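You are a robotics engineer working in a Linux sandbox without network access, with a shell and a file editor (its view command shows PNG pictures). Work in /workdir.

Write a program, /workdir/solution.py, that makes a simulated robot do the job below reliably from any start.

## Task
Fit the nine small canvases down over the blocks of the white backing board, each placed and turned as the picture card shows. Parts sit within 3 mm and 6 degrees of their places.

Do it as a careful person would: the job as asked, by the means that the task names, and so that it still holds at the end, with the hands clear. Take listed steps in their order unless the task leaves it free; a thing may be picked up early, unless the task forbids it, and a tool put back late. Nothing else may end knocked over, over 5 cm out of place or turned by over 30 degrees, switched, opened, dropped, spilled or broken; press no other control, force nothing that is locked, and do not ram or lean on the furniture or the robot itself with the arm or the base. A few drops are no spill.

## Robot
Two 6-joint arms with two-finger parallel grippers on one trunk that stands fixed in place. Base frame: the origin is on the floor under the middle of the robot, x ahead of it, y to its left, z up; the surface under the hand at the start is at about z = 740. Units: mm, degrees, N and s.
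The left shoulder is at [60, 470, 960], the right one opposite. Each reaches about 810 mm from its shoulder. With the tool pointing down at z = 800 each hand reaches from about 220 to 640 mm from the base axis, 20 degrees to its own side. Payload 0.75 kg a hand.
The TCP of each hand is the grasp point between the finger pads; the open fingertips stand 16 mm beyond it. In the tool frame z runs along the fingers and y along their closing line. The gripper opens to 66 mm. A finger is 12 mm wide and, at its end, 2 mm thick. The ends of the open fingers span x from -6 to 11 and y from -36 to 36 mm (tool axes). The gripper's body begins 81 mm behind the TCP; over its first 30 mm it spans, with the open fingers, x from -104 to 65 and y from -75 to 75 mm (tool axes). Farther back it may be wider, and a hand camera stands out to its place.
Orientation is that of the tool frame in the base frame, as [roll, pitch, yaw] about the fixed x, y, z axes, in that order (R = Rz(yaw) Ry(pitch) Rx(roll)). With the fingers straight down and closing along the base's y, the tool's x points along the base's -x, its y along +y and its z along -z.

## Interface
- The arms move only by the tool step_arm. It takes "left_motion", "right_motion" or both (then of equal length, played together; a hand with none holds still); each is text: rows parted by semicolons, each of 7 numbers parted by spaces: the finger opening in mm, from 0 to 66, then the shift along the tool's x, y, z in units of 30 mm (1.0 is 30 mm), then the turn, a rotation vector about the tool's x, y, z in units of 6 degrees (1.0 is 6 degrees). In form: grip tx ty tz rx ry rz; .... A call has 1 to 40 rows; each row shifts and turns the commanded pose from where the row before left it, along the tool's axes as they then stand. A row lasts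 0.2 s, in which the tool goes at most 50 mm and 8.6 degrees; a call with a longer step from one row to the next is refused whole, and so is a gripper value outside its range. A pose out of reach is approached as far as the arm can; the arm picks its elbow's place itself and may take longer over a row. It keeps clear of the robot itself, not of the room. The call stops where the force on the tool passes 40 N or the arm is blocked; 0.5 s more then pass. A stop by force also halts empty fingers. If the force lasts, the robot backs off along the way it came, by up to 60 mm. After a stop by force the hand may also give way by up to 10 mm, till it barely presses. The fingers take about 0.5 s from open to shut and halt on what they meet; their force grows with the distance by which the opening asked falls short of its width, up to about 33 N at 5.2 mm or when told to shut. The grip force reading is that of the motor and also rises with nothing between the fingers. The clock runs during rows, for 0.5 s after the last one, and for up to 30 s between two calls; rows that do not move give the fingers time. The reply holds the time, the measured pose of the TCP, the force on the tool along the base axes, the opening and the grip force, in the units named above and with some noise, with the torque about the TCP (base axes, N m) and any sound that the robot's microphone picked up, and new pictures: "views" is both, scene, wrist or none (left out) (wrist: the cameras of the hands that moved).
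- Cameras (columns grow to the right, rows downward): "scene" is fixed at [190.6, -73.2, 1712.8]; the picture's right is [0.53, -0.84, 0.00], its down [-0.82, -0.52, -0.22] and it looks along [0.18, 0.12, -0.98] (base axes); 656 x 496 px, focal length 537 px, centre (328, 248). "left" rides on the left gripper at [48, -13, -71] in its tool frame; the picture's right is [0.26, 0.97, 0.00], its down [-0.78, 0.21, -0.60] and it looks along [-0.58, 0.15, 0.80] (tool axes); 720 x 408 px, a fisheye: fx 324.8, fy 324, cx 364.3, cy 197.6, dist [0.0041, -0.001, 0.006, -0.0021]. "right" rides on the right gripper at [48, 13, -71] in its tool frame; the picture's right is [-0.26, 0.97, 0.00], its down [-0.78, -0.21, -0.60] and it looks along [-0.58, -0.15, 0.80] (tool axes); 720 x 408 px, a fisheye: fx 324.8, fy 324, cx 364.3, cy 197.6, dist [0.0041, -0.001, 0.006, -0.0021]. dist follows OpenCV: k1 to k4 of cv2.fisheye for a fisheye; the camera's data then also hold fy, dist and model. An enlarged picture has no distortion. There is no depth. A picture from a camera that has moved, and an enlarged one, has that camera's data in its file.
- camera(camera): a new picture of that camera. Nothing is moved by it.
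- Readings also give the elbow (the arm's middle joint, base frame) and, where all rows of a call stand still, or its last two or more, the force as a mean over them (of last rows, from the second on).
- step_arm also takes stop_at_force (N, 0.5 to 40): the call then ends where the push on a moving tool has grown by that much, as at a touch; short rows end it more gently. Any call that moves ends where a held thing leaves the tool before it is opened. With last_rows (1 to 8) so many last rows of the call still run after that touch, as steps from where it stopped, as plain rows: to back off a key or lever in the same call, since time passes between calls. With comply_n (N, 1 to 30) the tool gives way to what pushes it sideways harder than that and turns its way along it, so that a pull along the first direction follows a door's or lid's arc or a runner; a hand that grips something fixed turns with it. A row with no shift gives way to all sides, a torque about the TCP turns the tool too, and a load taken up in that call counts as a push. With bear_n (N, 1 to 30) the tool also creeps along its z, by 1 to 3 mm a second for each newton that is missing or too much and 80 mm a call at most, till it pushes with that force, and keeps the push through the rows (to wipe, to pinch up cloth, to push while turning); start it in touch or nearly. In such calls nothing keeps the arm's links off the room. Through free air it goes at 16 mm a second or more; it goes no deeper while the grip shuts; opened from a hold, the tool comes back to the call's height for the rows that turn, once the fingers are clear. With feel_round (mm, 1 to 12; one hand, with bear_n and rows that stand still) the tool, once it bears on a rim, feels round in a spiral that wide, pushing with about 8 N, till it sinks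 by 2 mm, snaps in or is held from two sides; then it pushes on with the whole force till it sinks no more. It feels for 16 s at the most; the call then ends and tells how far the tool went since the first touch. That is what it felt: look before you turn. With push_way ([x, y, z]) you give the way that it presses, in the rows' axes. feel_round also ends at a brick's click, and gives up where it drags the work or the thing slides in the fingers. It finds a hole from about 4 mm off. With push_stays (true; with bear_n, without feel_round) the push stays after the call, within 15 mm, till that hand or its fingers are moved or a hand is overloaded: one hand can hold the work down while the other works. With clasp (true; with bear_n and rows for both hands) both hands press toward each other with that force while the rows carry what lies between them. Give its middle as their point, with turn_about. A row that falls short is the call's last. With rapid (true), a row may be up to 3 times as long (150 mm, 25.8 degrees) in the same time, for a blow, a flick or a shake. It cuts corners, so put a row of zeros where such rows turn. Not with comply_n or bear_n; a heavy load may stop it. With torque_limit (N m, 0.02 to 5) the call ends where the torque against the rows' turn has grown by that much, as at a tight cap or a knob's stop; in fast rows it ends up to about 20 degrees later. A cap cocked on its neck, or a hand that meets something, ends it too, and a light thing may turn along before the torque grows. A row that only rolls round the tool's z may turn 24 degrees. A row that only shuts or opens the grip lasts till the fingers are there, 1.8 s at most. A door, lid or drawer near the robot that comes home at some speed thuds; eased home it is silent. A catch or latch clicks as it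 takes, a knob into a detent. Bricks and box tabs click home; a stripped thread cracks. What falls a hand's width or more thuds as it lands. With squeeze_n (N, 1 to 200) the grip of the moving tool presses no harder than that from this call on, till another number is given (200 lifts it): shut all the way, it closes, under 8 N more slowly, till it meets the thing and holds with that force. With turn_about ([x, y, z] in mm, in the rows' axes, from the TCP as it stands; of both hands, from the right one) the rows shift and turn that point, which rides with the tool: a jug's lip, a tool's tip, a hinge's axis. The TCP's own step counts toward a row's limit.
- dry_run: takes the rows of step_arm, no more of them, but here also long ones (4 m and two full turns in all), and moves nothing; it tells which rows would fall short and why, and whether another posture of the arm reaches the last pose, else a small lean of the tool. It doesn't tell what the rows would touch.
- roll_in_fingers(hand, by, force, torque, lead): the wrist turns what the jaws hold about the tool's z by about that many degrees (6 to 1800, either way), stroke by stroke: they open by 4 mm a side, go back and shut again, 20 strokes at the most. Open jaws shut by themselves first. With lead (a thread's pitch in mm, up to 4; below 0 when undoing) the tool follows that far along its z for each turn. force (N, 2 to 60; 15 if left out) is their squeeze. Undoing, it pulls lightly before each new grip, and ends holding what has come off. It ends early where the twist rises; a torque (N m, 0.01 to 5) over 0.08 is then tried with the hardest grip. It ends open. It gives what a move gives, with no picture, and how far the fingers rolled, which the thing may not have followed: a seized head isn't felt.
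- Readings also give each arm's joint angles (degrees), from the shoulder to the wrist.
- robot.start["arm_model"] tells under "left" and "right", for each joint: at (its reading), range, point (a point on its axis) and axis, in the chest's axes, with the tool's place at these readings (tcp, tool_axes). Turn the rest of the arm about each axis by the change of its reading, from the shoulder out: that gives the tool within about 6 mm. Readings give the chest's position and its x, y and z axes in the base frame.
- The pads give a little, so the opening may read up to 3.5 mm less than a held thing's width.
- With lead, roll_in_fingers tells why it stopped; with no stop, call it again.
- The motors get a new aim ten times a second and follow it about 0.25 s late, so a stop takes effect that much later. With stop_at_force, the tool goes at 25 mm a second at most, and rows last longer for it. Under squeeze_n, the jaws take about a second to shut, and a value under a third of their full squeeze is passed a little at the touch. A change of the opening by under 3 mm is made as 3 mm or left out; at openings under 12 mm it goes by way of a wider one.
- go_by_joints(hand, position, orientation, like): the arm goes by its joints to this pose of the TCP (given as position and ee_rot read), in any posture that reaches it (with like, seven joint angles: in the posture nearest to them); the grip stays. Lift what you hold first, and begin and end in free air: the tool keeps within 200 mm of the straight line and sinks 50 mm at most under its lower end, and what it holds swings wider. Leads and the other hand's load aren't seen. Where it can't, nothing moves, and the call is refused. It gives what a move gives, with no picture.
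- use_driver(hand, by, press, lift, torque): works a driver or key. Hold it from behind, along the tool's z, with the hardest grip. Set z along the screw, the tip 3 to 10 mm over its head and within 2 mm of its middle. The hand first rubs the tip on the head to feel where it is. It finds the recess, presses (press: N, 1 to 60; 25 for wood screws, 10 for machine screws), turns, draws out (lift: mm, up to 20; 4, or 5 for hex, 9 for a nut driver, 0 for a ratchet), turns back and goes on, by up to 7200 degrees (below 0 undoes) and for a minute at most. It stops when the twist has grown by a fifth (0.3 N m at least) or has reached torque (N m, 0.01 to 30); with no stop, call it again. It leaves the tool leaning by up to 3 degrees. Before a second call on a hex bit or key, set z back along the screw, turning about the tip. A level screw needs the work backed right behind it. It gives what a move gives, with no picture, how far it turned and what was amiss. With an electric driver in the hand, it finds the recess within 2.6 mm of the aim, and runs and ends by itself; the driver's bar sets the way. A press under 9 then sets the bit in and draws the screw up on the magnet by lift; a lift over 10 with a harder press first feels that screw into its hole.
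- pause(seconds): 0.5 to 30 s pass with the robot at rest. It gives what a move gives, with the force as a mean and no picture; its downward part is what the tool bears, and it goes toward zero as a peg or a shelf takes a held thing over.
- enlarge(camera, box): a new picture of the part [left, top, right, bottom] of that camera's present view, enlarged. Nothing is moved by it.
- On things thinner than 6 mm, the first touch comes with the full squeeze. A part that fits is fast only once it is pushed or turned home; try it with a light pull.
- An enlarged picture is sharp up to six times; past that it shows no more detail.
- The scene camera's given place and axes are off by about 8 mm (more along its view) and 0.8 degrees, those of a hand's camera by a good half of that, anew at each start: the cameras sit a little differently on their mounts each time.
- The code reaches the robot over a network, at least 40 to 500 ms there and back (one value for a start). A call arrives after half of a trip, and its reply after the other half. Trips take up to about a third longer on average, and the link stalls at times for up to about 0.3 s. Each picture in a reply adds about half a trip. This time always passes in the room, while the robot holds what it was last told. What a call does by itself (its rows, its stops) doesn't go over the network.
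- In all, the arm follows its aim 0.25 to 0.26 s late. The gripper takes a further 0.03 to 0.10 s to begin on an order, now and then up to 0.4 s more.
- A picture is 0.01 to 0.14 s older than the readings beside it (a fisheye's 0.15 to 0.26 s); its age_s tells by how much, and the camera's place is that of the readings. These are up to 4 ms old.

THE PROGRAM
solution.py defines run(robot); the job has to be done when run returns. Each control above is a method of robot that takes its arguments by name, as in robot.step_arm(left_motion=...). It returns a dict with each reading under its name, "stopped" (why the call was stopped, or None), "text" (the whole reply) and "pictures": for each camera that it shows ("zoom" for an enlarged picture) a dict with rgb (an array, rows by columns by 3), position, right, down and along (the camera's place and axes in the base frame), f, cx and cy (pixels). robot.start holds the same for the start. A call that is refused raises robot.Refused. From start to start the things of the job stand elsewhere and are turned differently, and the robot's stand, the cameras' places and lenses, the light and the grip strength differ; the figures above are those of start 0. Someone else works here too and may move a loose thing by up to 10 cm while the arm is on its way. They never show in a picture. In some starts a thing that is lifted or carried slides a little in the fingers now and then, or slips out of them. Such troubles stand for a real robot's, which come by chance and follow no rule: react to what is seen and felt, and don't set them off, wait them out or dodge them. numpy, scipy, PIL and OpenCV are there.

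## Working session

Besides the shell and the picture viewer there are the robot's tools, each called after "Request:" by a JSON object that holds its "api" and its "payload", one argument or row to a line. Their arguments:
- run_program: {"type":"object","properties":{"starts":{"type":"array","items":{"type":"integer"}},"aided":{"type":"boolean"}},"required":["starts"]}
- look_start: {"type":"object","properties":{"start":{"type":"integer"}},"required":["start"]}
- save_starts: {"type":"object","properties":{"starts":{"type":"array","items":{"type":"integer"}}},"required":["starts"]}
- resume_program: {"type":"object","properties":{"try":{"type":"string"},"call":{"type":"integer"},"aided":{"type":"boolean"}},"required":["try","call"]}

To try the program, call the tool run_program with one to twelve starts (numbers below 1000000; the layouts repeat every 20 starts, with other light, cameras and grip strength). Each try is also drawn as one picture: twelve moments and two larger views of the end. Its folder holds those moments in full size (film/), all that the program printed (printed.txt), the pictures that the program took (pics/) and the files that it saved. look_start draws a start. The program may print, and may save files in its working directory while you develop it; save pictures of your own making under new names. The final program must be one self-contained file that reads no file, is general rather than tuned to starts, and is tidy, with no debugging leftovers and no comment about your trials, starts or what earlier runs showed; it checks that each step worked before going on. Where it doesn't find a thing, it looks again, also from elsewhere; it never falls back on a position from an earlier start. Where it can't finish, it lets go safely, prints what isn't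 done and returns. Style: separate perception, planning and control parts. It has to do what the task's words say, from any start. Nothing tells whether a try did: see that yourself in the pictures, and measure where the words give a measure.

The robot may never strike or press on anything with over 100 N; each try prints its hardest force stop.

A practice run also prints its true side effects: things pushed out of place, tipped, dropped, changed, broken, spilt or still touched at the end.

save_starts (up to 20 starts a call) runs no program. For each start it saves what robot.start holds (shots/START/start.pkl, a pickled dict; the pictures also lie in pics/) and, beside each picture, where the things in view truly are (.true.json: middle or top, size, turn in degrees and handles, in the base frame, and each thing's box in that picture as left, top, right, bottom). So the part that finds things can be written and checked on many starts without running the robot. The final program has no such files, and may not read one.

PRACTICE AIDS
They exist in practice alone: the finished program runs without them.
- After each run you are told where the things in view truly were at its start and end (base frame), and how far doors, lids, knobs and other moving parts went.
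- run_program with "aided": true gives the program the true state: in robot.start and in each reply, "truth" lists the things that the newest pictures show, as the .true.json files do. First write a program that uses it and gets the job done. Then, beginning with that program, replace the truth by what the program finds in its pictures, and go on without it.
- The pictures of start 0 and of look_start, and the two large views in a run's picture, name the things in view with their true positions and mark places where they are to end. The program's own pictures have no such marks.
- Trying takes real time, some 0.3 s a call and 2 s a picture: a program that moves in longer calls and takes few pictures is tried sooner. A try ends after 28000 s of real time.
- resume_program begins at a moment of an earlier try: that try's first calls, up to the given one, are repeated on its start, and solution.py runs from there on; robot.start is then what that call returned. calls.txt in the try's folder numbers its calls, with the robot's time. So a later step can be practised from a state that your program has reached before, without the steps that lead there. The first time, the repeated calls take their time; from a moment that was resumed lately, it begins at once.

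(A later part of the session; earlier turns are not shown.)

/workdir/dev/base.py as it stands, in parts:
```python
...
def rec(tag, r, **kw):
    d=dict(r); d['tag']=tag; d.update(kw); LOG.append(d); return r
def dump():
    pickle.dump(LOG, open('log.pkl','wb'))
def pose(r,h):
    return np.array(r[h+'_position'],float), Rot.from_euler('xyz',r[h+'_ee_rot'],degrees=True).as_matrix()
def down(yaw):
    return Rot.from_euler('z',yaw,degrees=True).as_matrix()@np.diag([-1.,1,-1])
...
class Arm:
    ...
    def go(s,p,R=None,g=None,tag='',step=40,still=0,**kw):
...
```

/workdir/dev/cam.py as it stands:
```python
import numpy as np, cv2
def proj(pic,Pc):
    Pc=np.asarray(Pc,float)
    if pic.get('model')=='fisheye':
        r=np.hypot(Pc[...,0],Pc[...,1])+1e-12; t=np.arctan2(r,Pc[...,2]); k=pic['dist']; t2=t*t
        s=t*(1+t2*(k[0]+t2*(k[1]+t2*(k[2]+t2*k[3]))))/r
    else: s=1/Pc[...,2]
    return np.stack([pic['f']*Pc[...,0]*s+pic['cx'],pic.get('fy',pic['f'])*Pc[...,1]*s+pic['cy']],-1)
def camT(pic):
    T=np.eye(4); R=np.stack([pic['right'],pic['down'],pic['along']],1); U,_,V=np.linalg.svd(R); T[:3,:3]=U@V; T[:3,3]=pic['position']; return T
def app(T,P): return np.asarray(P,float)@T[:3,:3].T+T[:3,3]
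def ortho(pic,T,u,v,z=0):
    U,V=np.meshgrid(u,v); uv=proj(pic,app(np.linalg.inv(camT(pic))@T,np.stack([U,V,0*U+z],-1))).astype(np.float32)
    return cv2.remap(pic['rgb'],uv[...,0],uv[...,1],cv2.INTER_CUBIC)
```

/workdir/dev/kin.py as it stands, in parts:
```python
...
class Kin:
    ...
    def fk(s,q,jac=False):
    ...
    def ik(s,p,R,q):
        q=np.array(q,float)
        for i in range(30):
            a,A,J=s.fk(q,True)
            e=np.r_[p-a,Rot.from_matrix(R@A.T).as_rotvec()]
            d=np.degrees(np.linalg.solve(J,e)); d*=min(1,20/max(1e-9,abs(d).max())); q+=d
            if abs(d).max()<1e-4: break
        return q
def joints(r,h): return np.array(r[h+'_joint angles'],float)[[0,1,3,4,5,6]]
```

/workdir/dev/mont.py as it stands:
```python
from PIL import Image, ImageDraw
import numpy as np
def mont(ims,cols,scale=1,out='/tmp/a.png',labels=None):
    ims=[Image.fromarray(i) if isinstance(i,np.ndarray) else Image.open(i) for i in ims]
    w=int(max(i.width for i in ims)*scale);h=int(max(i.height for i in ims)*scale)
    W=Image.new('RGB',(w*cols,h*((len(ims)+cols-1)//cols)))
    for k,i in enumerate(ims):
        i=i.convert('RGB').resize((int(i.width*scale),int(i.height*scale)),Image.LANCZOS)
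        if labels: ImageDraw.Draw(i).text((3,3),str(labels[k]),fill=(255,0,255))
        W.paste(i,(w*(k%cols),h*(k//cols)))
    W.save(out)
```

View /tmp/a.png

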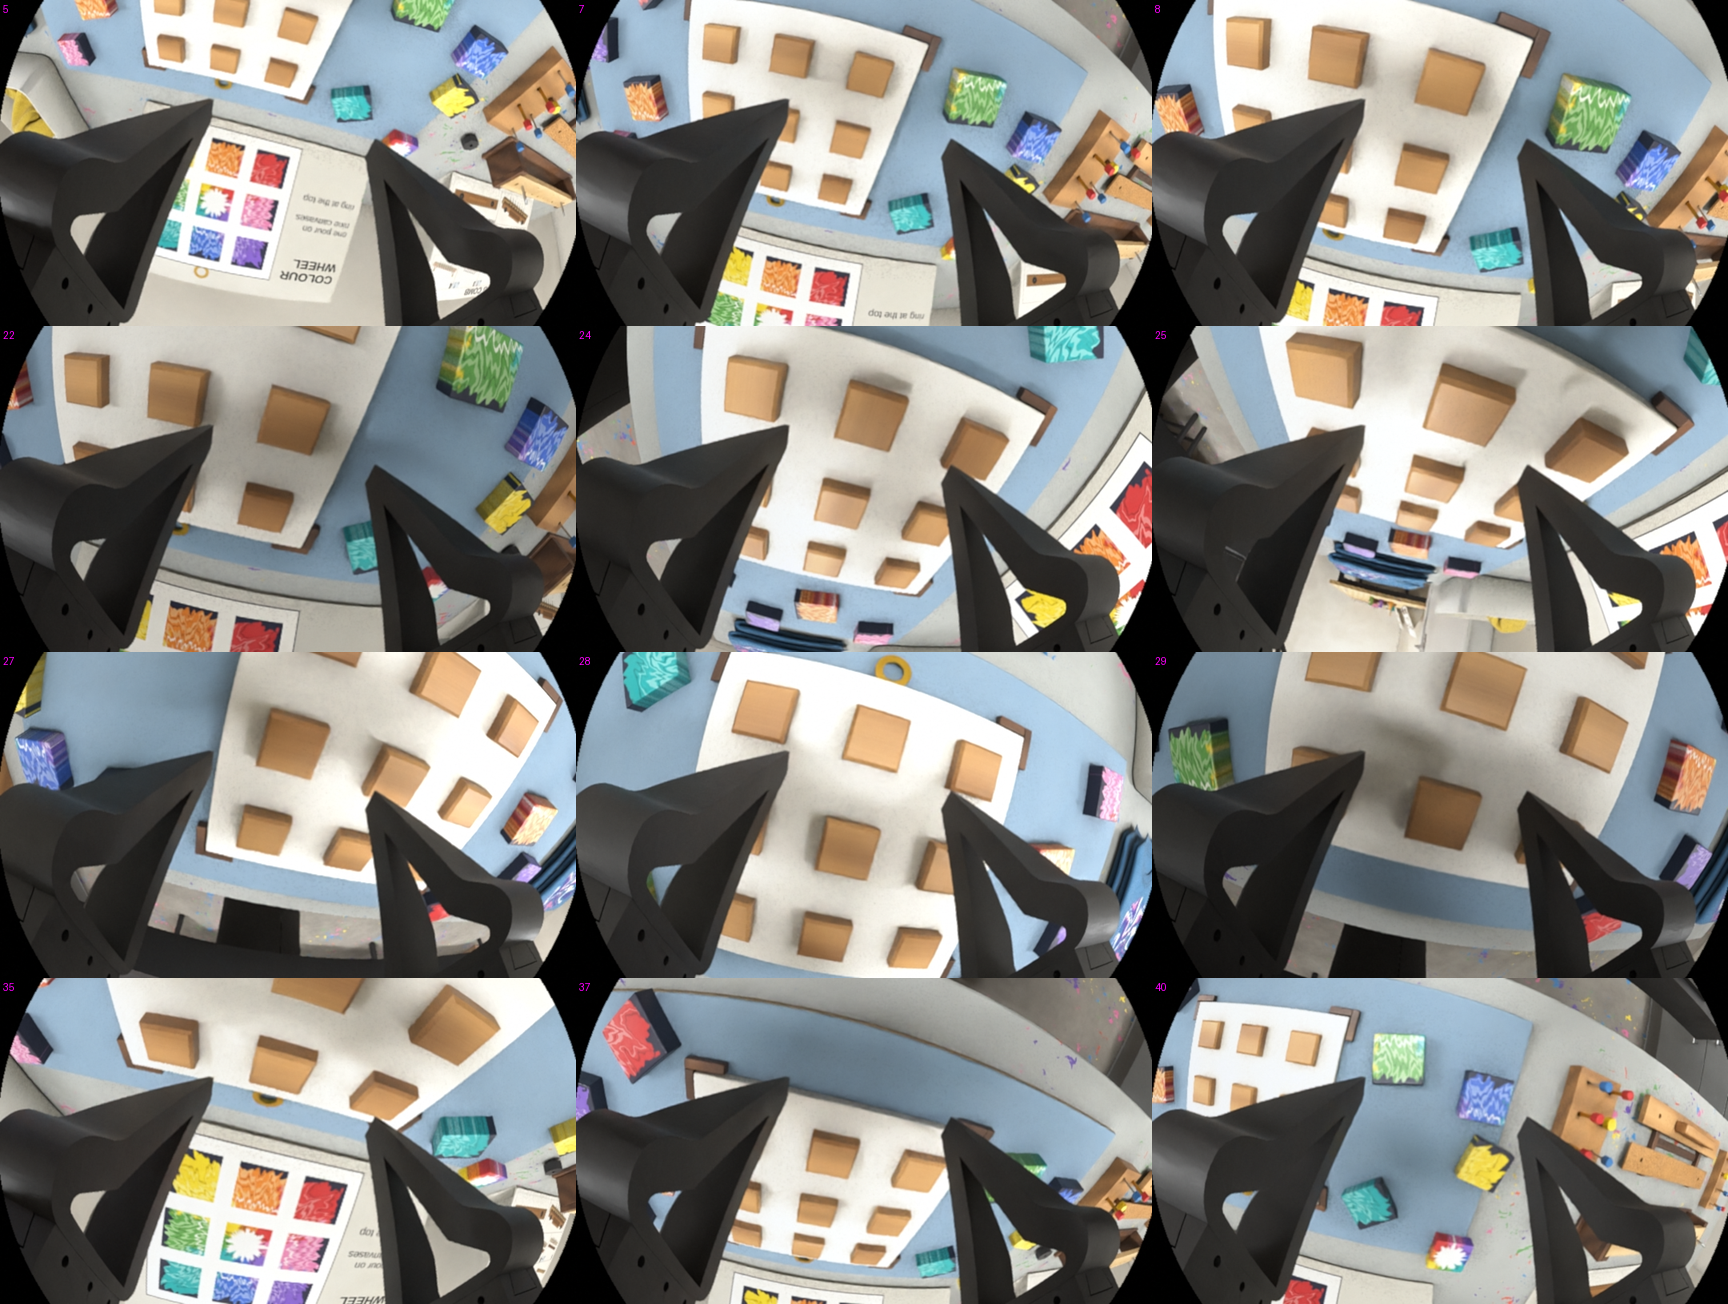

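```bash
cd /workdir; cat > dev/fit0.py <<'EOF'
import numpy as np, cv2, pickle, sys
from scipy.spatial import ConvexHull
from scipy.spatial.transform import Rotation as Rot
from scipy.ndimage import map_coordinates
from cam import *
inv=np.linalg.inv
def expT(x):
    T=np.eye(4);T[:3,:3]=Rot.from_rotvec(x[3:]).as_matrix();T[:3,3]=x[:3];return T
G0=dict(pitch=66.,b=33.,h=10.,c=2.5,cz=2.5,half=108.)
def block(g):
    s=np.array([[1,1],[-1,1],[-1,-1],[1,-1]],float)
    return np.vstack([np.c_[s*g['b']/2,[0]*4],np.c_[s*g['b']/2,[g['h']-g['cz']]*4],np.c_[s*(g['b']/2-g['c']),[g['h']]*4]])
FACES=[[3,2,1,0],[8,9,10,11]]+[[k+i,k+(i+1)%4,k+4+(i+1)%4,k+4+i] for k in (0,4) for i in range(4)]
E={}
for fi,f in enumerate(FACES):
    for a,b in zip(f,f[1:]+f[:1]): E.setdefault((min(a,b),max(a,b)),[]).append((fi,a,b))
def samples(g,eye):
    V=block(g);out=[]
    N=np.array([np.cross(V[f[1]]-V[f[0]],V[f[2]]-V[f[1]]) for f in FACES])
    for i in (-1,0,1):
        for j in (-1,0,1):
            o=np.array([i,j,0])*g['pitch']
            fr=[N[k]@(eye-o-V[f[0]])>0 for k,f in enumerate(FACES)]
            for (e1,e2) in E.values():
                if fr[e1[0]]!=fr[e2[0]]:
                    _,a,b=e1 if fr[e1[0]] else e2
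                    n=int(np.linalg.norm(V[a]-V[b])/2.5)
                    for t in (np.arange(1,n)/max(n,1)): out.append((0,i,j,a,b,t))
    for a in range(4):
        for t in np.linspace(.03,.97,50): out.append((1,0,0,(a+1)%4,a,t))
    return np.array(out)
def pts(g,S):
    V=block(g);W=np.c_[np.array([[1,1],[-1,1],[-1,-1],[1,-1]])*g['half'],[0]*4]
    a=S[:,3].astype(int);b=S[:,4].astype(int);k=S[:,:1]>0
    A=np.where(k,W[a%4],V[a]);B=np.where(k,W[b%4],V[b])
    return A+(B-A)*S[:,5:6]+np.c_[S[:,1:3]*g['pitch'],0*a],(B-A)/np.linalg.norm(B-A,axis=1)[:,None]
def samp(im,uv): return cv2.remap(im,uv[...,0].astype(np.float32),uv[...,1].astype(np.float32),cv2.INTER_LINEAR)
def measure(pic,T,g,rng):
    eye=inv(T)[:3,3];S=samples(g,eye);P,D=pts(g,S)
    Pc=app(T,P);uv=proj(pic,Pc);t=proj(pic,app(T,P+.1*D))-uv;t/=np.linalg.norm(t,axis=1)[:,None]
    n=np.c_[-t[:,1],t[:,0]]
    im=cv2.GaussianBlur(pic['rgb'].astype(np.float32),(0,0),.8)
    s=np.arange(-rng-3,rng+3.01,.5)
    C=sum(samp(im,uv[:,None]+n[:,None]*s[None,:,None]+t[:,None]*k) for k in(-1,0,1))/3
    w=C.min(2);gr=w[:,7:-5]-w[:,5:-7];o=C[:,12:];i=C[:,:-12]
    white=(o.min(2)>.8*o.max(2))&(o.min(2)>70)
    brown=(i[...,0]>1.3*i[...,2])&(i[...,0]>50);blue=(i[...,2]>1.15*i[...,0])&(i[...,2]>60)
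    ok=white&np.where(S[:,:1]>0,blue,brown)&(Pc[:,2:]>5)
    k=(gr*ok).argmax(1).clip(1,gr.shape[1]-2);r=np.arange(len(k))
    a,b,c=gr[r,k-1],gr[r,k],gr[r,k+1]
    good=ok[r,k]&(b>=a)&(b>=c)&(b>6)
    d=s[6:-6][k]+.5*.5*(a-c)/np.minimum(a-2*b+c,-1e-6)
    return S[good],(uv+n*d[:,None])[good],n[good]
def fit(pic,T,g,rngs=(30,20,10,5,3)):
    for rng in rngs:
        S,m,n=measure(pic,T,g,rng)
        if len(S)<30: return None
        P,_=pts(g,S)
        for it in range(6):
            f=lambda T:((proj(pic,app(T,P))-m)*n).sum(1)
            r=f(T);st=np.array([.01]*3+[1e-4]*3);J=np.stack([(f(expT(np.eye(6)[k]*st)@T)-r)/st[k] for k in range(6)],1)
            c=max(.4,1.5*np.median(abs(r)));w=1/(1+(r/c)**2)
            H=J.T@(J*w[:,None])+np.diag([1e-2]*3+[100]*3)
            T=expT(-np.linalg.solve(H,J.T@(w*r)))@T
    return T,S,m,n,r
def board_truth(L):
    b=[t for t in L[0]['truth'] if t['name']=='backing board'][0]['centre']
    B=np.eye(4);B[:3,3]=[round((b[0]-10.5)/50)*50,b[1],762];return B
if __name__=='__main__':
    from scipy.optimize import least_squares
    obs=[]
    for run in ('0','7','10'):
        L=pickle.load(open(f'runs/005_start{run}/log.pkl','rb'));B=board_truth(L)
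        for i,r in enumerate(L):
            if r['tag'] in('v','zoom'):
                pic=list(r['pictures'].values())[0]
                o=fit(pic,inv(camT(pic))@B,G0,(60,40,20,10,6) if r['tag']=='zoom' else (30,20,10,5,3))
                if o and len(o[1])>200 and np.median(abs(o[4]))<2: obs.append([pic,o[0],r['tag']])
    print(len(obs))
    for sel in ('v','zoom'):
      g=dict(G0)
      O=[o for o in obs if o[2]==sel]
      keys=['pitch','b','h','c','cz']
      for it in range(6):
        H=np.zeros((5,5));bb=np.zeros(5);med=[]
        for o in O:
            pic=o[0];T,S,m,n,r=fit(pic,o[1],g,(5,) if sel=='zoom' else (3,));o[1]=T
            f=lambda T,g:((proj(pic,app(T,pts(g,S)[0]))-m)*n).sum(1)
            r=f(T,g);st=np.array([.01]*3+[1e-4]*3);J=np.stack([(f(expT(np.eye(6)[k]*st)@T,g)-r)/st[k] for k in range(6)],1)
            K=np.stack([(f(T,{**g,k:g[k]+.01})-r)/.01 for k in keys],1)
            w=np.sqrt(1/(1+(r/.5)**2))[:,None];J=J*w;K=K*w;K-=J@np.linalg.lstsq(J,K,rcond=None)[0]
            H+=K.T@K;bb+=K.T@(r*w[:,0]);med.append(np.median(abs(r)))
        d=-np.linalg.solve(H+np.eye(5),bb)
        for k,x in zip(keys,d): g[k]+=x
        print(sel,{k:round(float(v),2) for k,v in g.items()},np.median(med).round(3),np.max(med).round(3))
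EOF
PYTHONPATH=dev python3 dev/fit0.py
```

```text
Traceback (most recent call last):
  File "/workdir/dev/fit0.py", line 1, in <module>
    import numpy as np, cv2, pickle, sys
ModuleNotFoundError: No module named 'cv2'
```

```bash
cd /workdir; echo $PYTHONPATH; python3 dev/fit0.py
```

```text
122
v {'pitch': 66.6, 'b': 32.78, 'h': 10.33, 'c': 2.05, 'cz': 2.19, 'half': 108.0} 0.339 0.915
v {'pitch': 67.05, 'b': 32.76, 'h': 10.54, 'c': 1.94, 'cz': 2.1, 'half': 108.0} 0.26 0.606
v {'pitch': 67.72, 'b': 32.96, 'h': 10.69, 'c': 1.88, 'cz': 2.02, 'half': 108.0} 0.25 0.473
v {'pitch': 68.01, 'b': 33.04, 'h': 10.74, 'c': 1.79, 'cz': 1.92, 'half': 108.0} 0.233 0.339
v {'pitch': 68.11, 'b': 33.03, 'h': 10.72, 'c': 1.65, 'cz': 1.74, 'half': 108.0} 0.227 0.381
v {'pitch': 68.15, 'b': 33.03, 'h': 10.69, 'c': 1.58, 'cz': 1.65, 'half': 108.0} 0.209 0.275
zoom {'pitch': 66.43, 'b': 32.39, 'h': 10.66, 'c': 2.21, 'cz': 2.15, 'half': 108.0} 0.218 0.241
zoom {'pitch': 66.67, 'b': 32.38, 'h': 10.78, 'c': 2.15, 'cz': 2.08, 'half': 108.0} 0.153 0.194
zoom {'pitch': 66.68, 'b': 32.36, 'h': 10.8, 'c': 2.14, 'cz': 2.07, 'half': 108.0} 0.101 0.128
zoom {'pitch': 66.68, 'b': 32.36, 'h': 10.81, 'c': 2.15, 'cz': 2.07, 'half': 108.0} 0.09 0.116
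zoom {'pitch': 66.68, 'b': 32.35, 'h': 10.81, 'c': 2.14, 'cz': 2.07, 'half': 108.0} 0.085 0.108
zoom {'pitch': 66.68, 'b': 32.35, 'h': 10.81, 'c': 2.14, 'cz': 2.07, 'half': 108.0} 0.087 0.113
```

```bash
cd /workdir; cat > dev/t1.py <<'EOF'
from fit0 import *
from mont import mont
from base import pose
from kin import *
np.set_printoptions(precision=2,suppress=True,linewidth=200)
g=dict(pitch=68.,b=33.,h=11.,c=2.2,cz=2.1,half=108.)
ims=[];D={}
for run in ('0','7','10'):
    L=pickle.load(open(f'runs/005_start{run}/log.pkl','rb'));B=board_truth(L);B[2,3]=761
    res={}
    for i,r in enumerate(L):
        if r['tag'] in('v','zoom','small','card'):
            pic=list(r['pictures'].values())[0]
            o=fit(pic,inv(camT(pic))@B,g,(60,40,20,10,6) if r['tag']=='zoom' else (30,20,15,10,5,3))
            if not o: continue
            T,S,m,n,e=o
            if r['tag']=='zoom' and run!='0':
                im=pic['rgb'].copy()
                for u in proj(pic,app(T,pts(g,samples(g,inv(T)[:3,3]))[0])): cv2.circle(im,tuple(int(x*16) for x in u),20,(255,0,0),-1,cv2.LINE_AA,4)
                ims.append(im)
            if r['tag']!='zoom' and len(S)>150 and np.median(abs(e))<.35:
                h=r['hand'];C=B@inv(T);C0=camT(pic)
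                D.setdefault((run,h),[]).append((i,r['tag'],joints(r,h),pose(r,h),C0,C,r['cmd']))
                for a in range(4):
                    k=(S[:,0]>0)&(S[:,4]==a)
                    if k.sum()>10: res.setdefault(a,[]).append(np.median(e[k]))
    print(run,{a:np.mean(v).round(2) for a,v in res.items()},[len(D[run,h]) for h in('left','right')])
mont(ims[:2],2)
pickle.dump(D,open('dev/cal.pkl','wb'))
for i,tag,q,(p,R),C0,C,cmd in D['10','left']:
    print(i,tag.ljust(5),q.round(0),'dpos',C[:3,3]-C0[:3,3],'drot',np.degrees(Rot.from_matrix(C[:3,:3]@C0[:3,:3].T).as_rotvec()))
EOF
python3 dev/t1.py
```

```text
0 {0: np.float64(-0.29), 2: np.float64(-0.35), 3: np.float64(-0.27), 1: np.float64(-0.12)} [33, 34]
7 {0: np.float64(-0.26), 2: np.float64(-0.36), 3: np.float64(-0.32), 1: np.float64(-0.02)} [34, 34]
10 {0: np.float64(-0.26), 2: np.float64(-0.36), 3: np.float64(-0.26), 1: np.float64(-0.1)} [34, 34]
5 card  [ 59.  26.  78. -23.  65.  67.] dpos [-3.02 -0.83  0.25] drot [-0.39  0.83  1.9 ]
7 v     [53. 35. 68. -0. 77. 53.] dpos [-2.6  -1.24  2.89] drot [0.2  0.94 1.79]
8 v     [51. 40. 72. -0. 67. 51.] dpos [-2.61 -1.72  2.54] drot [0.21 0.96 1.89]
10 small [51. 40. 72. -0. 67. 51.] dpos [-2.71 -1.49  2.56] drot [0.25 0.93 1.88]
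11 small [51. 41. 73. -0. 67. 51.] dpos [-2.78 -1.51  2.56] drot [0.25 0.93 1.91]
12 small [51. 41. 73. -0. 67. 51.] dpos [-2.79 -1.99  2.87] drot [0.36 0.91 1.97]
13 small [51. 41. 72. -0. 67. 51.] dpos [-2.82 -1.65  2.7 ] drot [0.19 0.94 1.88]
14 small [51. 41. 71. -0. 67. 51.] dpos [-2.47 -1.72  2.64] drot [0.29 0.95 1.9 ]
15 small [51. 41. 71. -0. 68. 51.] dpos [-2.74 -1.68  2.63] drot [0.23 0.95 1.91]
16 small [51. 42. 71. -0. 68. 51.] dpos [-2.71 -1.55  2.73] drot [0.19 0.93 1.88]
17 small [51. 42. 71. -0. 67. 51.] dpos [-2.59 -1.45  2.61] drot [0.23 0.91 1.9 ]
18 small [51. 42. 72. -0. 67. 51.] dpos [-2.83 -1.47  2.62] drot [0.21 0.91 1.9 ]
19 small [51. 42. 72. -0. 66. 51.] dpos [-2.61 -1.95  2.89] drot [0.3  0.94 1.92]
20 small [51. 42. 72. -0. 66. 51.] dpos [-2.71 -1.62  2.55] drot [0.26 0.92 1.93]
21 small [51. 42. 72. -0. 67. 51.] dpos [-2.78 -1.63  2.48] drot [0.23 0.91 1.91]
22 v     [46. 51. 54. -0. 75. 46.] dpos [-2.9  -1.76  2.82] drot [0.19 0.95 1.81]
23 v     [46. 51. 53.  0. 75.  1.] dpos [-3.96  1.97  2.62] drot [0.15 0.8  1.82]
24 v     [ 46.  51.  53.   0.  75. -44.] dpos [-1.74  5.91  1.84] drot [0.03 0.91 1.85]
25 v     [ 40.  43.  77.  26.  49. -66.] dpos [-2.11  5.58 -0.23] drot [-0.1   1.53  1.61]
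26 v     [ 46.  51.  53.   0.  75. -88.] dpos [1.75 6.66 1.33] drot [0.08 0.94 1.91]
27 v     [  46.   51.   53.    0.   75. -134.] dpos [5.67 4.49 1.27] drot [0.15 0.97 1.85]
28 v     [  56.   55.   50.  -28.   60. -113.] dpos [5.26 5.26 2.6 ] drot [-0.45  0.72  1.97]
29 v     [  58.   51.   58.  -14.   65. -116.] dpos [6.5  5.83 1.77] drot [-0.23  0.97  1.94]
30 v     [ 52.  44.  72.  -0.  67. -39.] dpos [-1.38  5.83  2.15] drot [0.17 0.83 1.91]
31 v     [51. 43. 72.  0. 67. 51.] dpos [-2.77 -1.94  2.53] drot [0.31 0.87 1.95]
32 v     [51. 43. 72. -0. 67. 96.] dpos [ 0.57 -4.43  1.7 ] drot [0.61 0.79 1.98]
33 v     [ 54.  47.  61.  -0.  72. 144.] dpos [ 5.06 -2.96  1.53] drot [0.32 1.   1.83]
34 v     [54. 47. 61. -0. 72. 54.] dpos [-2.73 -1.76  2.45] drot [0.25 0.87 1.92]
35 v     [ 56.  55.  51. -28.  60.  67.] dpos [-2.32 -1.26 -0.91] drot [-0.45  0.75  1.96]
36 v     [ 60.  50.  62. -15.  63.  66.] dpos [-2.24 -1.43  1.04] drot [-0.08  0.77  2.05]
37 v     [62. 45. 64. -0. 73. 62.] dpos [-2.3  -1.82  2.27] drot [0.43 0.81 1.96]
38 v     [ 39.  20. 106.   0.  55. -21.] dpos [-4.26  3.53  2.35] drot [0.09 0.87 2.07]
39 v     [ 32.  32.  84.   0.  64. -58.] dpos [-3.15  5.72  1.69] drot [-0.1   0.79  2.05]
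40 v     [34. 30. 73. 11. 96. 33.] dpos [-1.17 -0.31  2.61] drot [0.1  1.13 1.55]
```

View /tmp/a.png

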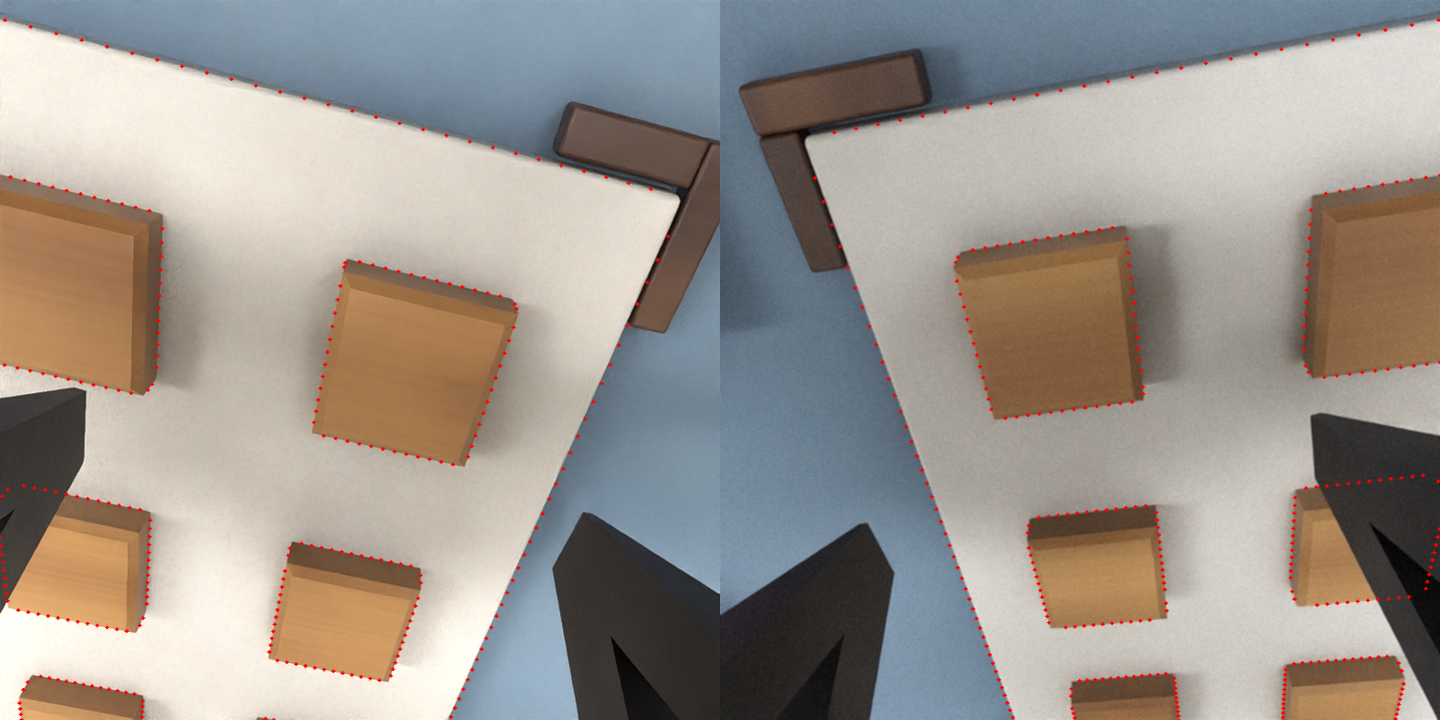

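```bash
cd /workdir; cat > dev/t2.py <<'EOF'
from fit0 import *
from kin import *
from scipy.optimize import least_squares
np.set_printoptions(precision=2,suppress=True,linewidth=200)
D=pickle.load(open('dev/cal.pkl','rb'))
def T4(p,R):
    T=np.eye(4);T[:3,:3]=R;T[:3,3]=p;return T
def grav(K,q):
    p,R,J=K.fk(q,True)
    # lever of a unit weight at the gripper
    c=-R[:,2]*120
    return -(J[2]+np.cross(J[3:].T,c)[:,2])/500
for key,O in D.items():
    S=pickle.load(open(f'shots/{key[0]}/start.pkl','rb'));K=Kin(S,key[1])
    Q=[K.ik(*o[3],o[2]) for o in O]
    M=[inv(T4(*o[3]))@o[4] for o in O]
    M0=T4(np.mean([m[:3,3] for m in M],0),Rot.from_matrix([m[:3,:3] for m in M]).mean().as_matrix())
    Gv=[grav(K,q) for q in Q]
    for sag in (0,1):
        def res(x):
            out=[]
            for q,o,g in zip(Q,O,Gv):
                C=expT(np.r_[x[18:21],0,0,0])@T4(*K.fk(q+x[:6]+sag*x[12:18]*g))@M0@expT(np.r_[x[6:9],np.radians(x[9:12])])
                E=inv(o[5])@C
                # error at the working point 100 mm before the camera
                out.append(np.r_[app(E,[0,-20,100])-[0,-20,100],np.degrees(Rot.from_matrix(E[:3,:3]).as_rotvec())*3])
            return np.r_[np.ravel(out),x[:6]/10,x[6:9]/20,x[9:12]/2,x[12:18]/10,x[18:21]/3]
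        s=least_squares(res,np.zeros(21),loss='soft_l1');r=res(s.x)[:6*len(O)].reshape(-1,6);x=s.x
        print(key,sag,'rms',(r.std(0)/[1,1,1,3,3,3]),'max',abs(r[:,:3]).max().round(2),'off',x[:6],'cam',x[6:12],'sag',x[12:18],'B',x[18:])
print(M0)
EOF
python3 dev/t2.py
```

```text
('0', 'left') 0 rms [0.14 0.22 0.41 0.12 0.1  0.05] max 1.52 off [ 0.69  0.35 -0.53 -2.64  2.03  1.59] cam [-1.43  0.63 -1.46  0.22 -0.26 -0.26] sag [-0. -0.  0. -0. -0. -0.] B [ 3.85 -3.12 -0.77]
('0', 'left') 1 rms [0.14 0.22 0.38 0.12 0.11 0.04] max 1.37 off [ 0.67  0.44 -0.38 -2.63  2.06  1.57] cam [-1.41  0.39 -1.14  0.21 -0.26 -0.26] sag [-0.   -0.07 -0.39  1.78  1.42  0.  ] B [ 3.65 -3.11 -0.36]
('0', 'right') 0 rms [0.19 0.23 0.47 0.07 0.09 0.06] max 2.43 off [-0.31 -0.3   0.19  0.97 -1.34 -0.93] cam [-3.11 -1.38 -5.73  0.24 -0.18 -0.15] sag [ 0.  0. -0.  0. -0.  0.] B [-4.39 -0.68 -0.95]
('0', 'right') 1 rms [0.18 0.25 0.43 0.07 0.09 0.06] max 2.21 off [-0.3  -0.19  0.14  0.97 -1.37 -0.93] cam [-3.12 -1.59 -5.44  0.25 -0.18 -0.15] sag [ 0.   -0.1   0.1   0.43  2.14  0.01] B [-4.36 -0.72 -0.43]
('7', 'left') 0 rms [0.19 0.19 0.27 0.07 0.06 0.06] max 0.97 off [-0.56 -0.08  0.11  1.75 -2.1  -3.67] cam [ 3.95 -5.1   3.27 -0.55 -0.07  0.08] sag [-0. -0. -0. -0. -0. -0.] B [-6.92  0.92 -0.06]
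('7', 'left') 1 rms [0.18 0.19 0.26 0.07 0.06 0.06] max 0.89 off [-0.55 -0.46  0.36  1.74 -2.06 -3.65] cam [ 3.93 -5.11  3.28 -0.54 -0.07  0.08] sag [-0.    0.27 -0.33  0.42 -0.08 -0.01] B [-6.63  0.77 -0.66]
('7', 'right') 0 rms [0.37 0.28 0.38 0.09 0.1  0.07] max 1.59 off [ 1.69  0.59 -0.53 -5.98  0.48 -1.15] cam [-1.75 -5.17 -7.24 -0.08  0.01 -0.03] sag [ 0. -0. -0.  0. -0. -0.] B [-0.98  4.55 -0.62]
('7', 'right') 1 rms [0.3  0.29 0.33 0.09 0.09 0.07] max 1.16 off [ 1.72  0.66 -0.68 -5.99  0.41 -1.11] cam [-1.75 -5.54 -6.73 -0.07  0.   -0.03] sag [ 0.   -0.09  0.4   0.56  4.62 -0.  ] B [-0.77  4.58  0.19]
('10', 'left') 0 rms [0.18 0.2  0.42 0.09 0.08 0.05] max 2.13 off [-0.27 -0.15  0.15  0.63  0.73  1.36] cam [-0.65 -3.18 -4.34 -0.02  0.05 -0.02] sag [ 0. -0.  0.  0. -0.  0.] B [ 2.21 -0.15 -0.47]
('10', 'left') 1 rms [0.2  0.18 0.41 0.09 0.08 0.05] max 2.04 off [-0.29 -0.02  0.36  0.64  0.75  1.33] cam [-0.64 -3.11 -4.43 -0.02  0.05 -0.02] sag [-0.   -0.05 -0.55  0.07  0.31  0.  ] B [ 1.94 -0.05 -0.32]
('10', 'right') 0 rms [0.13 0.18 0.28 0.1  0.08 0.04] max 0.83 off [ 0.45  0.16 -0.16 -1.89  1.39 -1.64] cam [ 0.3   2.13  3.96 -0.5  -0.04 -0.11] sag [-0. -0.  0.  0.  0.  0.] B [3.34 1.82 0.38]
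('10', 'right') 1 rms [0.12 0.19 0.27 0.09 0.08 0.04] max 0.73 off [ 0.43  0.26  0.09 -1.88  1.43 -1.67] cam [ 0.29  2.05  4.08 -0.51 -0.04 -0.11] sag [-0.   -0.03 -0.65  1.04  0.47 -0.  ] B [3.   1.77 0.67]
[[ -0.26  -0.78  -0.58  47.92]
 [  0.97  -0.2   -0.15  12.83]
 [  0.    -0.6    0.8  -71.01]
 [  0.     0.     0.     1.  ]]
```

```bash
mkdir -p /workdir/src; cd /workdir; cat > dev/t3.py <<'EOF'
from fit0 import *
from mont import mont
from scipy.optimize import least_squares
np.set_printoptions(precision=2,suppress=True,linewidth=200)
# card cells from the enlarged scene picture, and canvases from close hand pictures
L=pickle.load(open('runs/003_start0/log.pkl','rb'))
pic=[r for r in L if r['tag']=='zcard'][0]['pictures']['zoom'];im=pic['rgb']
f=im.astype(np.float32);w=cv2.GaussianBlur(f,(0,0),1).min(2)
m=(w<110).astype(np.uint8);m=cv2.morphologyEx(m,cv2.MORPH_OPEN,np.ones((3,3)));m=cv2.morphologyEx(m,cv2.MORPH_CLOSE,np.ones((7,7)))
cs=[cv2.convexHull(c) for c in cv2.findContours(m,cv2.RETR_EXTERNAL,cv2.CHAIN_APPROX_NONE)[0] if 4000<cv2.contourArea(cv2.convexHull(c))<12000]
Q=[cv2.approxPolyDP(c,8,True)[:,0] for c in cs];Q=[q for q in Q if len(q)==4]
print(len(Q))
cen=np.array([q.mean(0) for q in Q]);print(cen)
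ref={(1,1):(226,88),(1,0):(346,142),(1,-1):(464,196),(0,1):(186,200),(0,0):(296,252),(0,-1):(407,304),(-1,1):(150,300),(-1,0):(253,350),(-1,-1):(357,401)}
H=cv2.findHomography(np.array(list(ref),float),np.array(list(ref.values()),float))[0]
P=np.vstack(Q).astype(float);g=cv2.perspectiveTransform(P[None],inv(H))[0];print(abs(g-g.round()).mean(0))
cell=g.round();sg=np.sign(g-cell)
def res(x):
    X=np.c_[cell*68+sg*x[6],0*cell[:,0]];return (proj(pic,app(expT(x[:6]),X))-P).ravel()
K=np.array([[pic['f'],0,pic['cx']],[0,pic['f'],pic['cy']],[0,0,1]])
_,rv,tv=cv2.solvePnP(np.c_[cell*68+sg*25,0*cell[:,0]],P,K,None)
s=least_squares(res,np.r_[tv.ravel(),rv.ravel(),25]);print(s.x,np.std(s.fun));T=camT(pic)@expT(s.x[:6]);print(T)
EOF
python3 dev/t3.py; python3 - <<'EOF'
import pickle,glob
seen=set()
for f in glob.glob('/workdir/runs/005_start0/log.pkl'):
    for r in pickle.load(open(f,'rb')):
        for t in r.get('truth',[]):
            k=(t['name'],tuple(t['centre']))
            if k not in seen and 'canvas' not in t['name'] and ' pin' not in t['name']:
                seen.add(k);print(t['name'],t['centre'],t['size'],t['yaw'],t['foot_top_z'])
EOF
```

```text
9
[[357.5  400.  ]
 [252.   350.25]
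 [407.   305.  ]
 [148.25 301.25]
 [294.5  253.25]
 [182.75 201.  ]
 [462.5  197.5 ]
 [343.25 141.75]
 [224.25  89.25]]
[0.35 0.36]
[ 143.93 -237.25  817.35   -2.16    1.4     1.06   24.22] 1.0633293526709469
[[  0.5   -0.09  -0.86 614.24]
 [  0.04   1.    -0.08  24.6 ]
 [  0.87   0.     0.5  967.12]
 [  0.     0.     0.     1.  ]]
backing board [411.0, 50.0, 762.0] [216.0, 237.0, 20.0] -90.0 [752.0, 772.0]
guide peg [324.0, 475.0, 765.0] [16.0, 16.0, 43.0] 90.0 [744.0, 787.0]
folded paint shirt [380.0, -385.0, 771.0] [189.0, 229.0, 21.0] -89.0 [761.0, 782.0]
blue lesson board [400.0, 50.0, 749.0] [600.0, 320.0, 19.0] -90.0 [740.0, 759.0]
folded paint shirt [390.0, -381.0, 750.0] [189.0, 229.0, 21.0] -91.0 [738.0, 762.0]
picture card [696.0, 79.0, 873.0] [420.0, 193.0, 265.0] -85.0 [740.0, 1005.0]
pin block [345.0, 455.0, 753.0] [72.0, 152.0, 26.0] -90.0 [740.0, 766.0]
clamp knob [485.0, 455.0, 749.0] [32.0, 32.0, 18.0] 90.0 [740.0, 758.0]
```

```bash
cd /workdir; (cat dev/base.py dev/kin.py; cat <<'EOF'
def tilt(yaw,th): return down(yaw)@Rot.from_euler('y',th,degrees=True).as_matrix()
def run(robot):
    import io,sys
    sys.stdout=open('out.txt','w')
    rec('start',robot.start)
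    for h,s in (('left',1),('right',-1)):
        A=Arm(robot,h);K=Kin(robot.start,h)
        for p,Rm in (([400,s*250,900],down(0)),([450,s*40,900],tilt(0,-25))):
            p=np.array(p,float)
            r=rec('gbj',robot.go_by_joints(hand=h,position=list(p),orientation=list(Rot.from_matrix(Rm).as_euler('xyz',degrees=True))),cmd=(p,Rm),hand=h);print(r['text'])
            A.p,A.R=p,Rm
            A.go(p,tag='still')
            q0=K.ik(p,Rm,joints(r,h))
            amp=np.array([.15,.45,.3,.25,.25,.25])
            for k in list(range(1,7))+list(range(5,-8,-1))+list(range(-6,1)):
                A.go(*K.fk(q0+k*amp*[1,1,-1,1,1,1]),tag='loop')
            rec('pause',robot.pause(seconds=10),cmd=(A.p,A.R),hand=h)
        A.go([250,s*420,1000],down(0),tag='park')
    dump()
EOF
) > solution.py
```

```text
(no output)
```

Request:
{"api": "run_program", "payload": {
  "starts": [10]
}}

```text
start 10: the program ran to its end; ended at 150 s after 118 calls; force stops 0; side effects: none; picture: runs/006_start10/film.png
truly, at the start (base frame, mm): small purple canvas middle [391.0, -251.0, 761.0], turned -4.0 degrees; small blue canvas middle [390.0, 265.0, 761.0], turned 93.0 degrees; small teal canvas middle [539.0, 171.0, 761.0], turned 34.0 degrees; small pink canvas middle [550.0, -239.0, 761.0], turned -83.0 degrees; small white canvas middle [594.0, 282.0, 761.0], turned -3.0 degrees; small green canvas middle [374.0, 169.0, 761.0], turned 12.0 degrees; small red canvas middle [322.0, -158.0, 761.0], turned -143.0 degrees; small orange canvas middle [459.0, -176.0, 761.0], turned -81.0 degrees; small yellow canvas middle [462.0, 287.0, 761.0], turned 167.0 degrees; thin pin middle [336.0, 385.0, 774.0], turned 90.0 degrees; thick pin middle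 [374.0, 386.0, 774.0], turned 90.0 degrees; thick pin middle [415.0, 386.0, 774.0], turned 90.0 degrees; backing board middle [460.0, 0.0, 762.0], turned -90.0 degrees; thick pin middle [335.0, 424.0, 774.0], turned 90.0 degrees; blue lesson board middle [450.0, 0.0, 749.0], turned -90.0 degrees; thin pin middle [416.0, 425.0, 774.0], turned 90.0 degrees
truly, at the end (base frame, mm): small purple canvas middle [391.0, -251.0, 761.0], turned -4.0 degrees; small blue canvas middle [390.0, 265.0, 761.0], turned 93.0 degrees; small teal canvas middle [539.0, 171.0, 761.0], turned 34.0 degrees; small pink canvas middle [550.0, -239.0, 761.0], turned -83.0 degrees; small white canvas middle [594.0, 282.0, 761.0], turned -3.0 degrees; small green canvas middle [374.0, 169.0, 761.0], turned 12.0 degrees; small red canvas middle [322.0, -158.0, 761.0], turned -143.0 degrees; small orange canvas middle [459.0, -176.0, 761.0], turned -81.0 degrees; small yellow canvas middle [462.0, 287.0, 761.0], turned 167.0 degrees; thin pin middle [336.0, 385.0, 774.0], turned 90.0 degrees; thick pin middle [335.0, 424.0, 774.0], turned 90.0 degrees; thick pin middle [374.0, 386.0, 774.0], turned 90.0 degrees; guide peg middle [374.0, 425.0, 765.0], turned 90.0 degrees; thin pin middle [416.0, 425.0, 774.0], turned 90.0 degrees; thick pin middle [415.0, 386.0, 774.0], turned 90.0 degrees; pin block middle [395.0, 405.0, 753.0], turned -90.0 degrees
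```

```bash
cd /workdir; cat > dev/t4.py <<'EOF'
from kin import *; from base import pose
import pickle,sys
np.set_printoptions(precision=2,suppress=True,linewidth=200,floatmode='fixed',sign=' ')
L=pickle.load(open('runs/006_start10/log.pkl','rb'))
for r in L[1:]:
    h=r['hand']
    if h!='left' and r['tag']=='loop': continue
    K=Kin(L[0],h);q=joints(r,h);qc=K.ik(*r['cmd'],q);qm=K.ik(*pose(r,h),q)
    print(r['tag'].ljust(5),h[0],r['time'],qm,qc-qm)
EOF
python3 dev/t4.py; head -22 runs/006_start10/out.txt | grep -v -E "^(left|right)_"
```

```text
gbj   l 1.4 [ 33.16  15.34 101.24  -0.01  63.60  33.10] [-0.24 -0.00 -0.06  0.03 -0.07 -0.26]
still l 2.3 [ 33.09  15.39 101.38  -0.01  63.42  33.03] [-0.17 -0.05 -0.20  0.03  0.11 -0.19]
loop  l 3.2 [ 33.09  15.85 101.39  -0.05  63.44  32.95] [-0.02 -0.06 -0.52  0.32  0.34  0.15]
loop  l 4.0 [  33.15   16.47  101.22    0.35   63.73   33.23] [ 0.06 -0.23 -0.64  0.17  0.30  0.12]
loop  l 4.9 [  33.15   17.05  100.83    0.85   64.19   33.30] [ 0.21 -0.36 -0.55 -0.08  0.09  0.30]
loop  l 5.8 [  33.37   17.34  100.66    0.83   64.20   33.42] [ 0.15 -0.20 -0.69  0.19  0.32  0.42]
loop  l 6.7 [  33.52   17.89  100.20    1.26   64.47   33.98] [ 0.14 -0.30 -0.52  0.01  0.30  0.11]
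loop  l 7.7 [  33.70   18.18  100.09    1.36   64.59   34.01] [ 0.12 -0.14 -0.72  0.16  0.44  0.34]
loop  l 8.6 [ 33.78  18.36  99.80   1.30  64.98  34.01] [-0.11 -0.77 -0.12 -0.03 -0.20  0.08]
loop  l 9.4 [ 33.68  18.37  99.95   1.17  64.65  33.97] [-0.16 -1.23  0.03 -0.15 -0.13 -0.12]
loop  l 10.3 [  33.46   18.28  100.08    1.11   64.53   33.88] [-0.09 -1.60  0.20 -0.34 -0.25 -0.28]
loop  l 11.2 [  33.46   18.35  100.33    0.68   64.23   33.56] [-0.25 -2.11  0.25 -0.16 -0.20 -0.22]
loop  l 12.0 [  33.30   18.07  100.82    0.38   63.82   33.23] [-0.23 -2.28  0.06 -0.11 -0.04 -0.14]
loop  l 12.9 [  33.03   17.71  101.01    0.43   63.72   32.85] [-0.11 -2.37  0.17 -0.41 -0.19 -0.01]
loop  l 13.7 [ 32.92  17.23 101.23  -0.04  63.52  32.86] [-0.15 -2.35  0.25 -0.19 -0.24 -0.27]
loop  l 14.6 [ 32.76  16.74 101.52  -0.40  63.45  32.47] [-0.15 -2.30  0.26 -0.08 -0.42 -0.13]
loop  l 15.5 [ 32.60  16.26 101.90  -0.74  63.25  32.37] [-0.14 -2.27  0.17  0.01 -0.48 -0.28]
loop  l 16.4 [ 32.42  15.81 102.12  -0.99  63.13  31.91] [-0.11 -2.28  0.26  0.01 -0.60 -0.07]
loop  l 17.3 [ 32.34  15.38 102.44  -1.13  62.86  31.80] [-0.17 -2.29  0.24 -0.10 -0.58 -0.20]
loop  l 18.2 [ 32.19  14.75 102.89  -1.42  62.24  31.39] [-0.17 -2.11  0.09 -0.07 -0.21 -0.04]
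loop  l 19.0 [ 32.09  14.36 103.25  -1.55  61.87  31.17] [-0.23 -2.17  0.03 -0.18 -0.09 -0.07]
loop  l 19.9 [ 32.10  14.28 103.28  -1.61  61.83  31.30] [-0.08 -1.64 -0.30  0.13  0.19  0.04]
loop  l 20.8 [ 32.08  14.26 103.19  -1.30  62.01  31.43] [ 0.09 -1.17 -0.52  0.07  0.27  0.17]
loop  l 21.6 [ 32.11  14.26 102.90  -1.15  62.35  31.78] [ 0.20 -0.72 -0.52  0.17  0.17  0.06]
loop  l 22.5 [ 32.47  14.32 102.50  -1.03  62.86  32.08] [-0.01 -0.33 -0.42  0.30 -0.09  0.02]
loop  l 23.4 [ 32.46  14.75 102.13  -0.54  63.12  32.24] [ 0.16 -0.31 -0.35  0.06 -0.10  0.11]
loop  l 24.2 [ 32.73  15.09 101.93  -0.57  63.13  32.53] [ 0.03 -0.20 -0.45  0.34  0.15  0.06]
loop  l 25.1 [ 32.86  15.49 101.82  -0.08  63.14  32.74] [ 0.06 -0.16 -0.64  0.10  0.38  0.11]
pause l 35.7 [ 32.90  15.78 101.35  -0.02  63.41  32.75] [ 0.02 -0.44 -0.18  0.04  0.11  0.10]
gbj   l 37.3 [ 54.50  39.64  65.75 -22.61  62.81  62.55] [ 0.10 -0.17 -1.18 -0.13 -0.01  0.15]
still l 38.2 [ 54.52  39.86  65.28 -22.74  62.90  62.63] [ 0.08 -0.39 -0.72 -0.01 -0.10  0.07]
loop  l 39.0 [ 54.60  40.16  65.24 -22.42  62.92  62.73] [ 0.15 -0.24 -0.97 -0.08  0.14  0.22]
loop  l 39.9 [ 54.75  40.57  64.93 -22.26  62.98  63.29] [ 0.15 -0.20 -0.96  0.01  0.33 -0.09]
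loop  l 40.8 [ 55.01  41.25  64.25 -22.26  63.41  63.24] [ 0.04 -0.42 -0.59  0.26  0.14  0.21]
loop  l 41.6 [ 55.07  41.88  63.70 -21.80  63.86  63.47] [ 0.13 -0.60 -0.33  0.05 -0.06  0.23]
loop  l 42.5 [ 55.25  42.52  63.13 -21.45  64.27  63.77] [ 0.10 -0.80 -0.07 -0.05 -0.22  0.18]
loop  l 43.4 [ 55.49  42.65  63.18 -21.40  64.21  64.21] [ 0.01 -0.48 -0.41  0.15  0.09 -0.02]
loop  l 44.2 [ 55.50  42.69  62.98 -21.42  64.46  64.18] [-0.15 -0.96  0.09 -0.08 -0.41 -0.23]
loop  l 45.1 [ 55.29  42.71  63.33 -21.29  63.94  63.67] [-0.08 -1.43  0.03 -0.46 -0.14  0.03]
loop  l 46.0 [ 55.26  42.64  63.52 -21.94  63.82  63.62] [-0.21 -1.82  0.15 -0.06 -0.27 -0.17]
loop  l 46.9 [ 55.10  42.66  63.63 -21.96  63.85  63.06] [-0.20 -2.29  0.34 -0.29 -0.55  0.14]
loop  l 47.8 [ 55.03  42.65  64.22 -22.37  63.40  63.20] [-0.27 -2.73  0.05 -0.12 -0.35 -0.25]
loop  l 48.7 [ 54.80  42.08  64.88 -22.62  62.80  62.97] [-0.20 -2.61 -0.31 -0.12 -0.00 -0.27]
loop  l 49.5 [ 54.62  41.88  64.95 -22.57  62.83  62.45] [-0.16 -2.86 -0.08 -0.43 -0.28 -0.01]
loop  l 50.4 [ 54.40  41.60  64.90 -22.73  62.62  62.05] [-0.10 -3.03  0.27 -0.52 -0.32  0.15]
loop  l 51.3 [ 54.33  41.08  65.33 -23.46  62.46  62.13] [-0.17 -2.96  0.14 -0.04 -0.41 -0.18]
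loop  l 52.1 [ 54.27  40.51  65.84 -23.74  61.91  62.02] [-0.26 -2.83 -0.07 -0.01 -0.11 -0.33]
loop  l 53.0 [ 53.99  40.26  66.02 -23.74  61.74  61.57] [-0.13 -3.04  0.05 -0.26 -0.19 -0.12]
loop  l 53.9 [ 53.84  39.70  66.28 -23.89  61.51  61.24] [-0.14 -2.93  0.09 -0.35 -0.21 -0.04]
loop  l 54.8 [ 53.59  38.86  67.19 -24.12  60.72  61.08] [-0.04 -2.54 -0.52 -0.38  0.33 -0.13]
loop  l 55.7 [ 53.60  38.92  67.09 -24.31  60.89  61.34] [ 0.10 -2.14 -0.72  0.06  0.41 -0.14]
loop  l 56.5 [ 53.59  38.88  66.56 -23.83  61.48  61.16] [ 0.26 -1.66 -0.50 -0.16  0.07  0.28]
loop  l 57.4 [ 53.75  38.85  66.55 -23.69  61.54  61.40] [ 0.25 -1.18 -0.78 -0.06  0.26  0.30]
loop  l 58.3 [ 53.98  38.95  66.41 -23.63  61.72  62.01] [ 0.17 -0.83 -0.94  0.13  0.33 -0.06]
loop  l 59.1 [ 54.16  38.88  66.30 -23.18  61.85  62.17] [ 0.14 -0.31 -1.14 -0.07  0.45  0.03]
loop  l 60.0 [ 54.42  39.17  66.11 -23.16  61.91  62.43] [ 0.03 -0.14 -1.25  0.16  0.64  0.02]
loop  l 60.9 [ 54.43  39.73  65.56 -22.71  62.47  62.68] [ 0.17 -0.25 -0.99 -0.04  0.34  0.02]
pause l 71.5 [ 54.56  39.95  65.12 -22.69  62.72  62.71] [ 0.05 -0.47 -0.55 -0.06  0.09 -0.01]
park  l 74.6 [ 15.89 -28.92 129.67  -0.45  79.94  15.51] [-1.12 -1.22  0.00  0.45  0.57 -0.80]
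gbj   r 76.1 [  33.03   15.55  101.06    0.24   63.90   32.99] [-0.14 -0.27  0.21 -0.21 -0.42 -0.14]
still r 77.0 [  32.94   15.55  101.29    0.24   63.67   32.91] [-0.05 -0.28 -0.01 -0.21 -0.19 -0.06]
pause r 110.7 [ 32.89  15.59 101.70  -0.20  63.35  33.05] [ 0.00 -0.31 -0.43  0.23  0.13 -0.20]
gbj   r 112.3 [ 54.40  39.72  65.42 -22.18  62.82  62.38] [ 0.18 -0.32 -0.73 -0.58 -0.07  0.35]
still r 113.3 [ 54.39  39.89  65.14 -22.34  62.82  62.59] [ 0.19 -0.48 -0.45 -0.42 -0.07  0.14]
pause r 146.6 [ 54.50  40.01  64.85 -22.56  62.97  62.65] [ 0.08 -0.61 -0.16 -0.19 -0.22  0.09]
park  r 149.6 [ 14.48 -29.47 129.75  -0.13  80.43  14.48] [ 0.25 -0.74 -0.01  0.14  0.10  0.23]
time: 1.4
chest position: [0.0, -0.0, 960.1]
chest axes: [[1.0, 0.0, 0.0], [0.0, 1.0, 0.0], [0.0, 0.0, 1.0]]
still left t 2.3 cmd [400. 250. 900.] err [-1.3 -0.5 -1.3] rot [ 0.1  0.1 -0. ] F [0.4, -0.8, 3.3] w 66.0 0.0 None
loop left t 3.2 cmd [399.3 248.2 898.2] err [-1.1  1.8 -2.8] rot [ 0.4  0.  -0.3] F [-3.1, 3.0, 1.7] w 66.0 0.1 None
loop left t 4.0 cmd [398.6 246.5 896.4] err [-1.9  2.4 -4.5] rot [ 0.4  0.4 -0.1] F [-7.4, 4.7, -0.8] w 66.0 0.1 None
```

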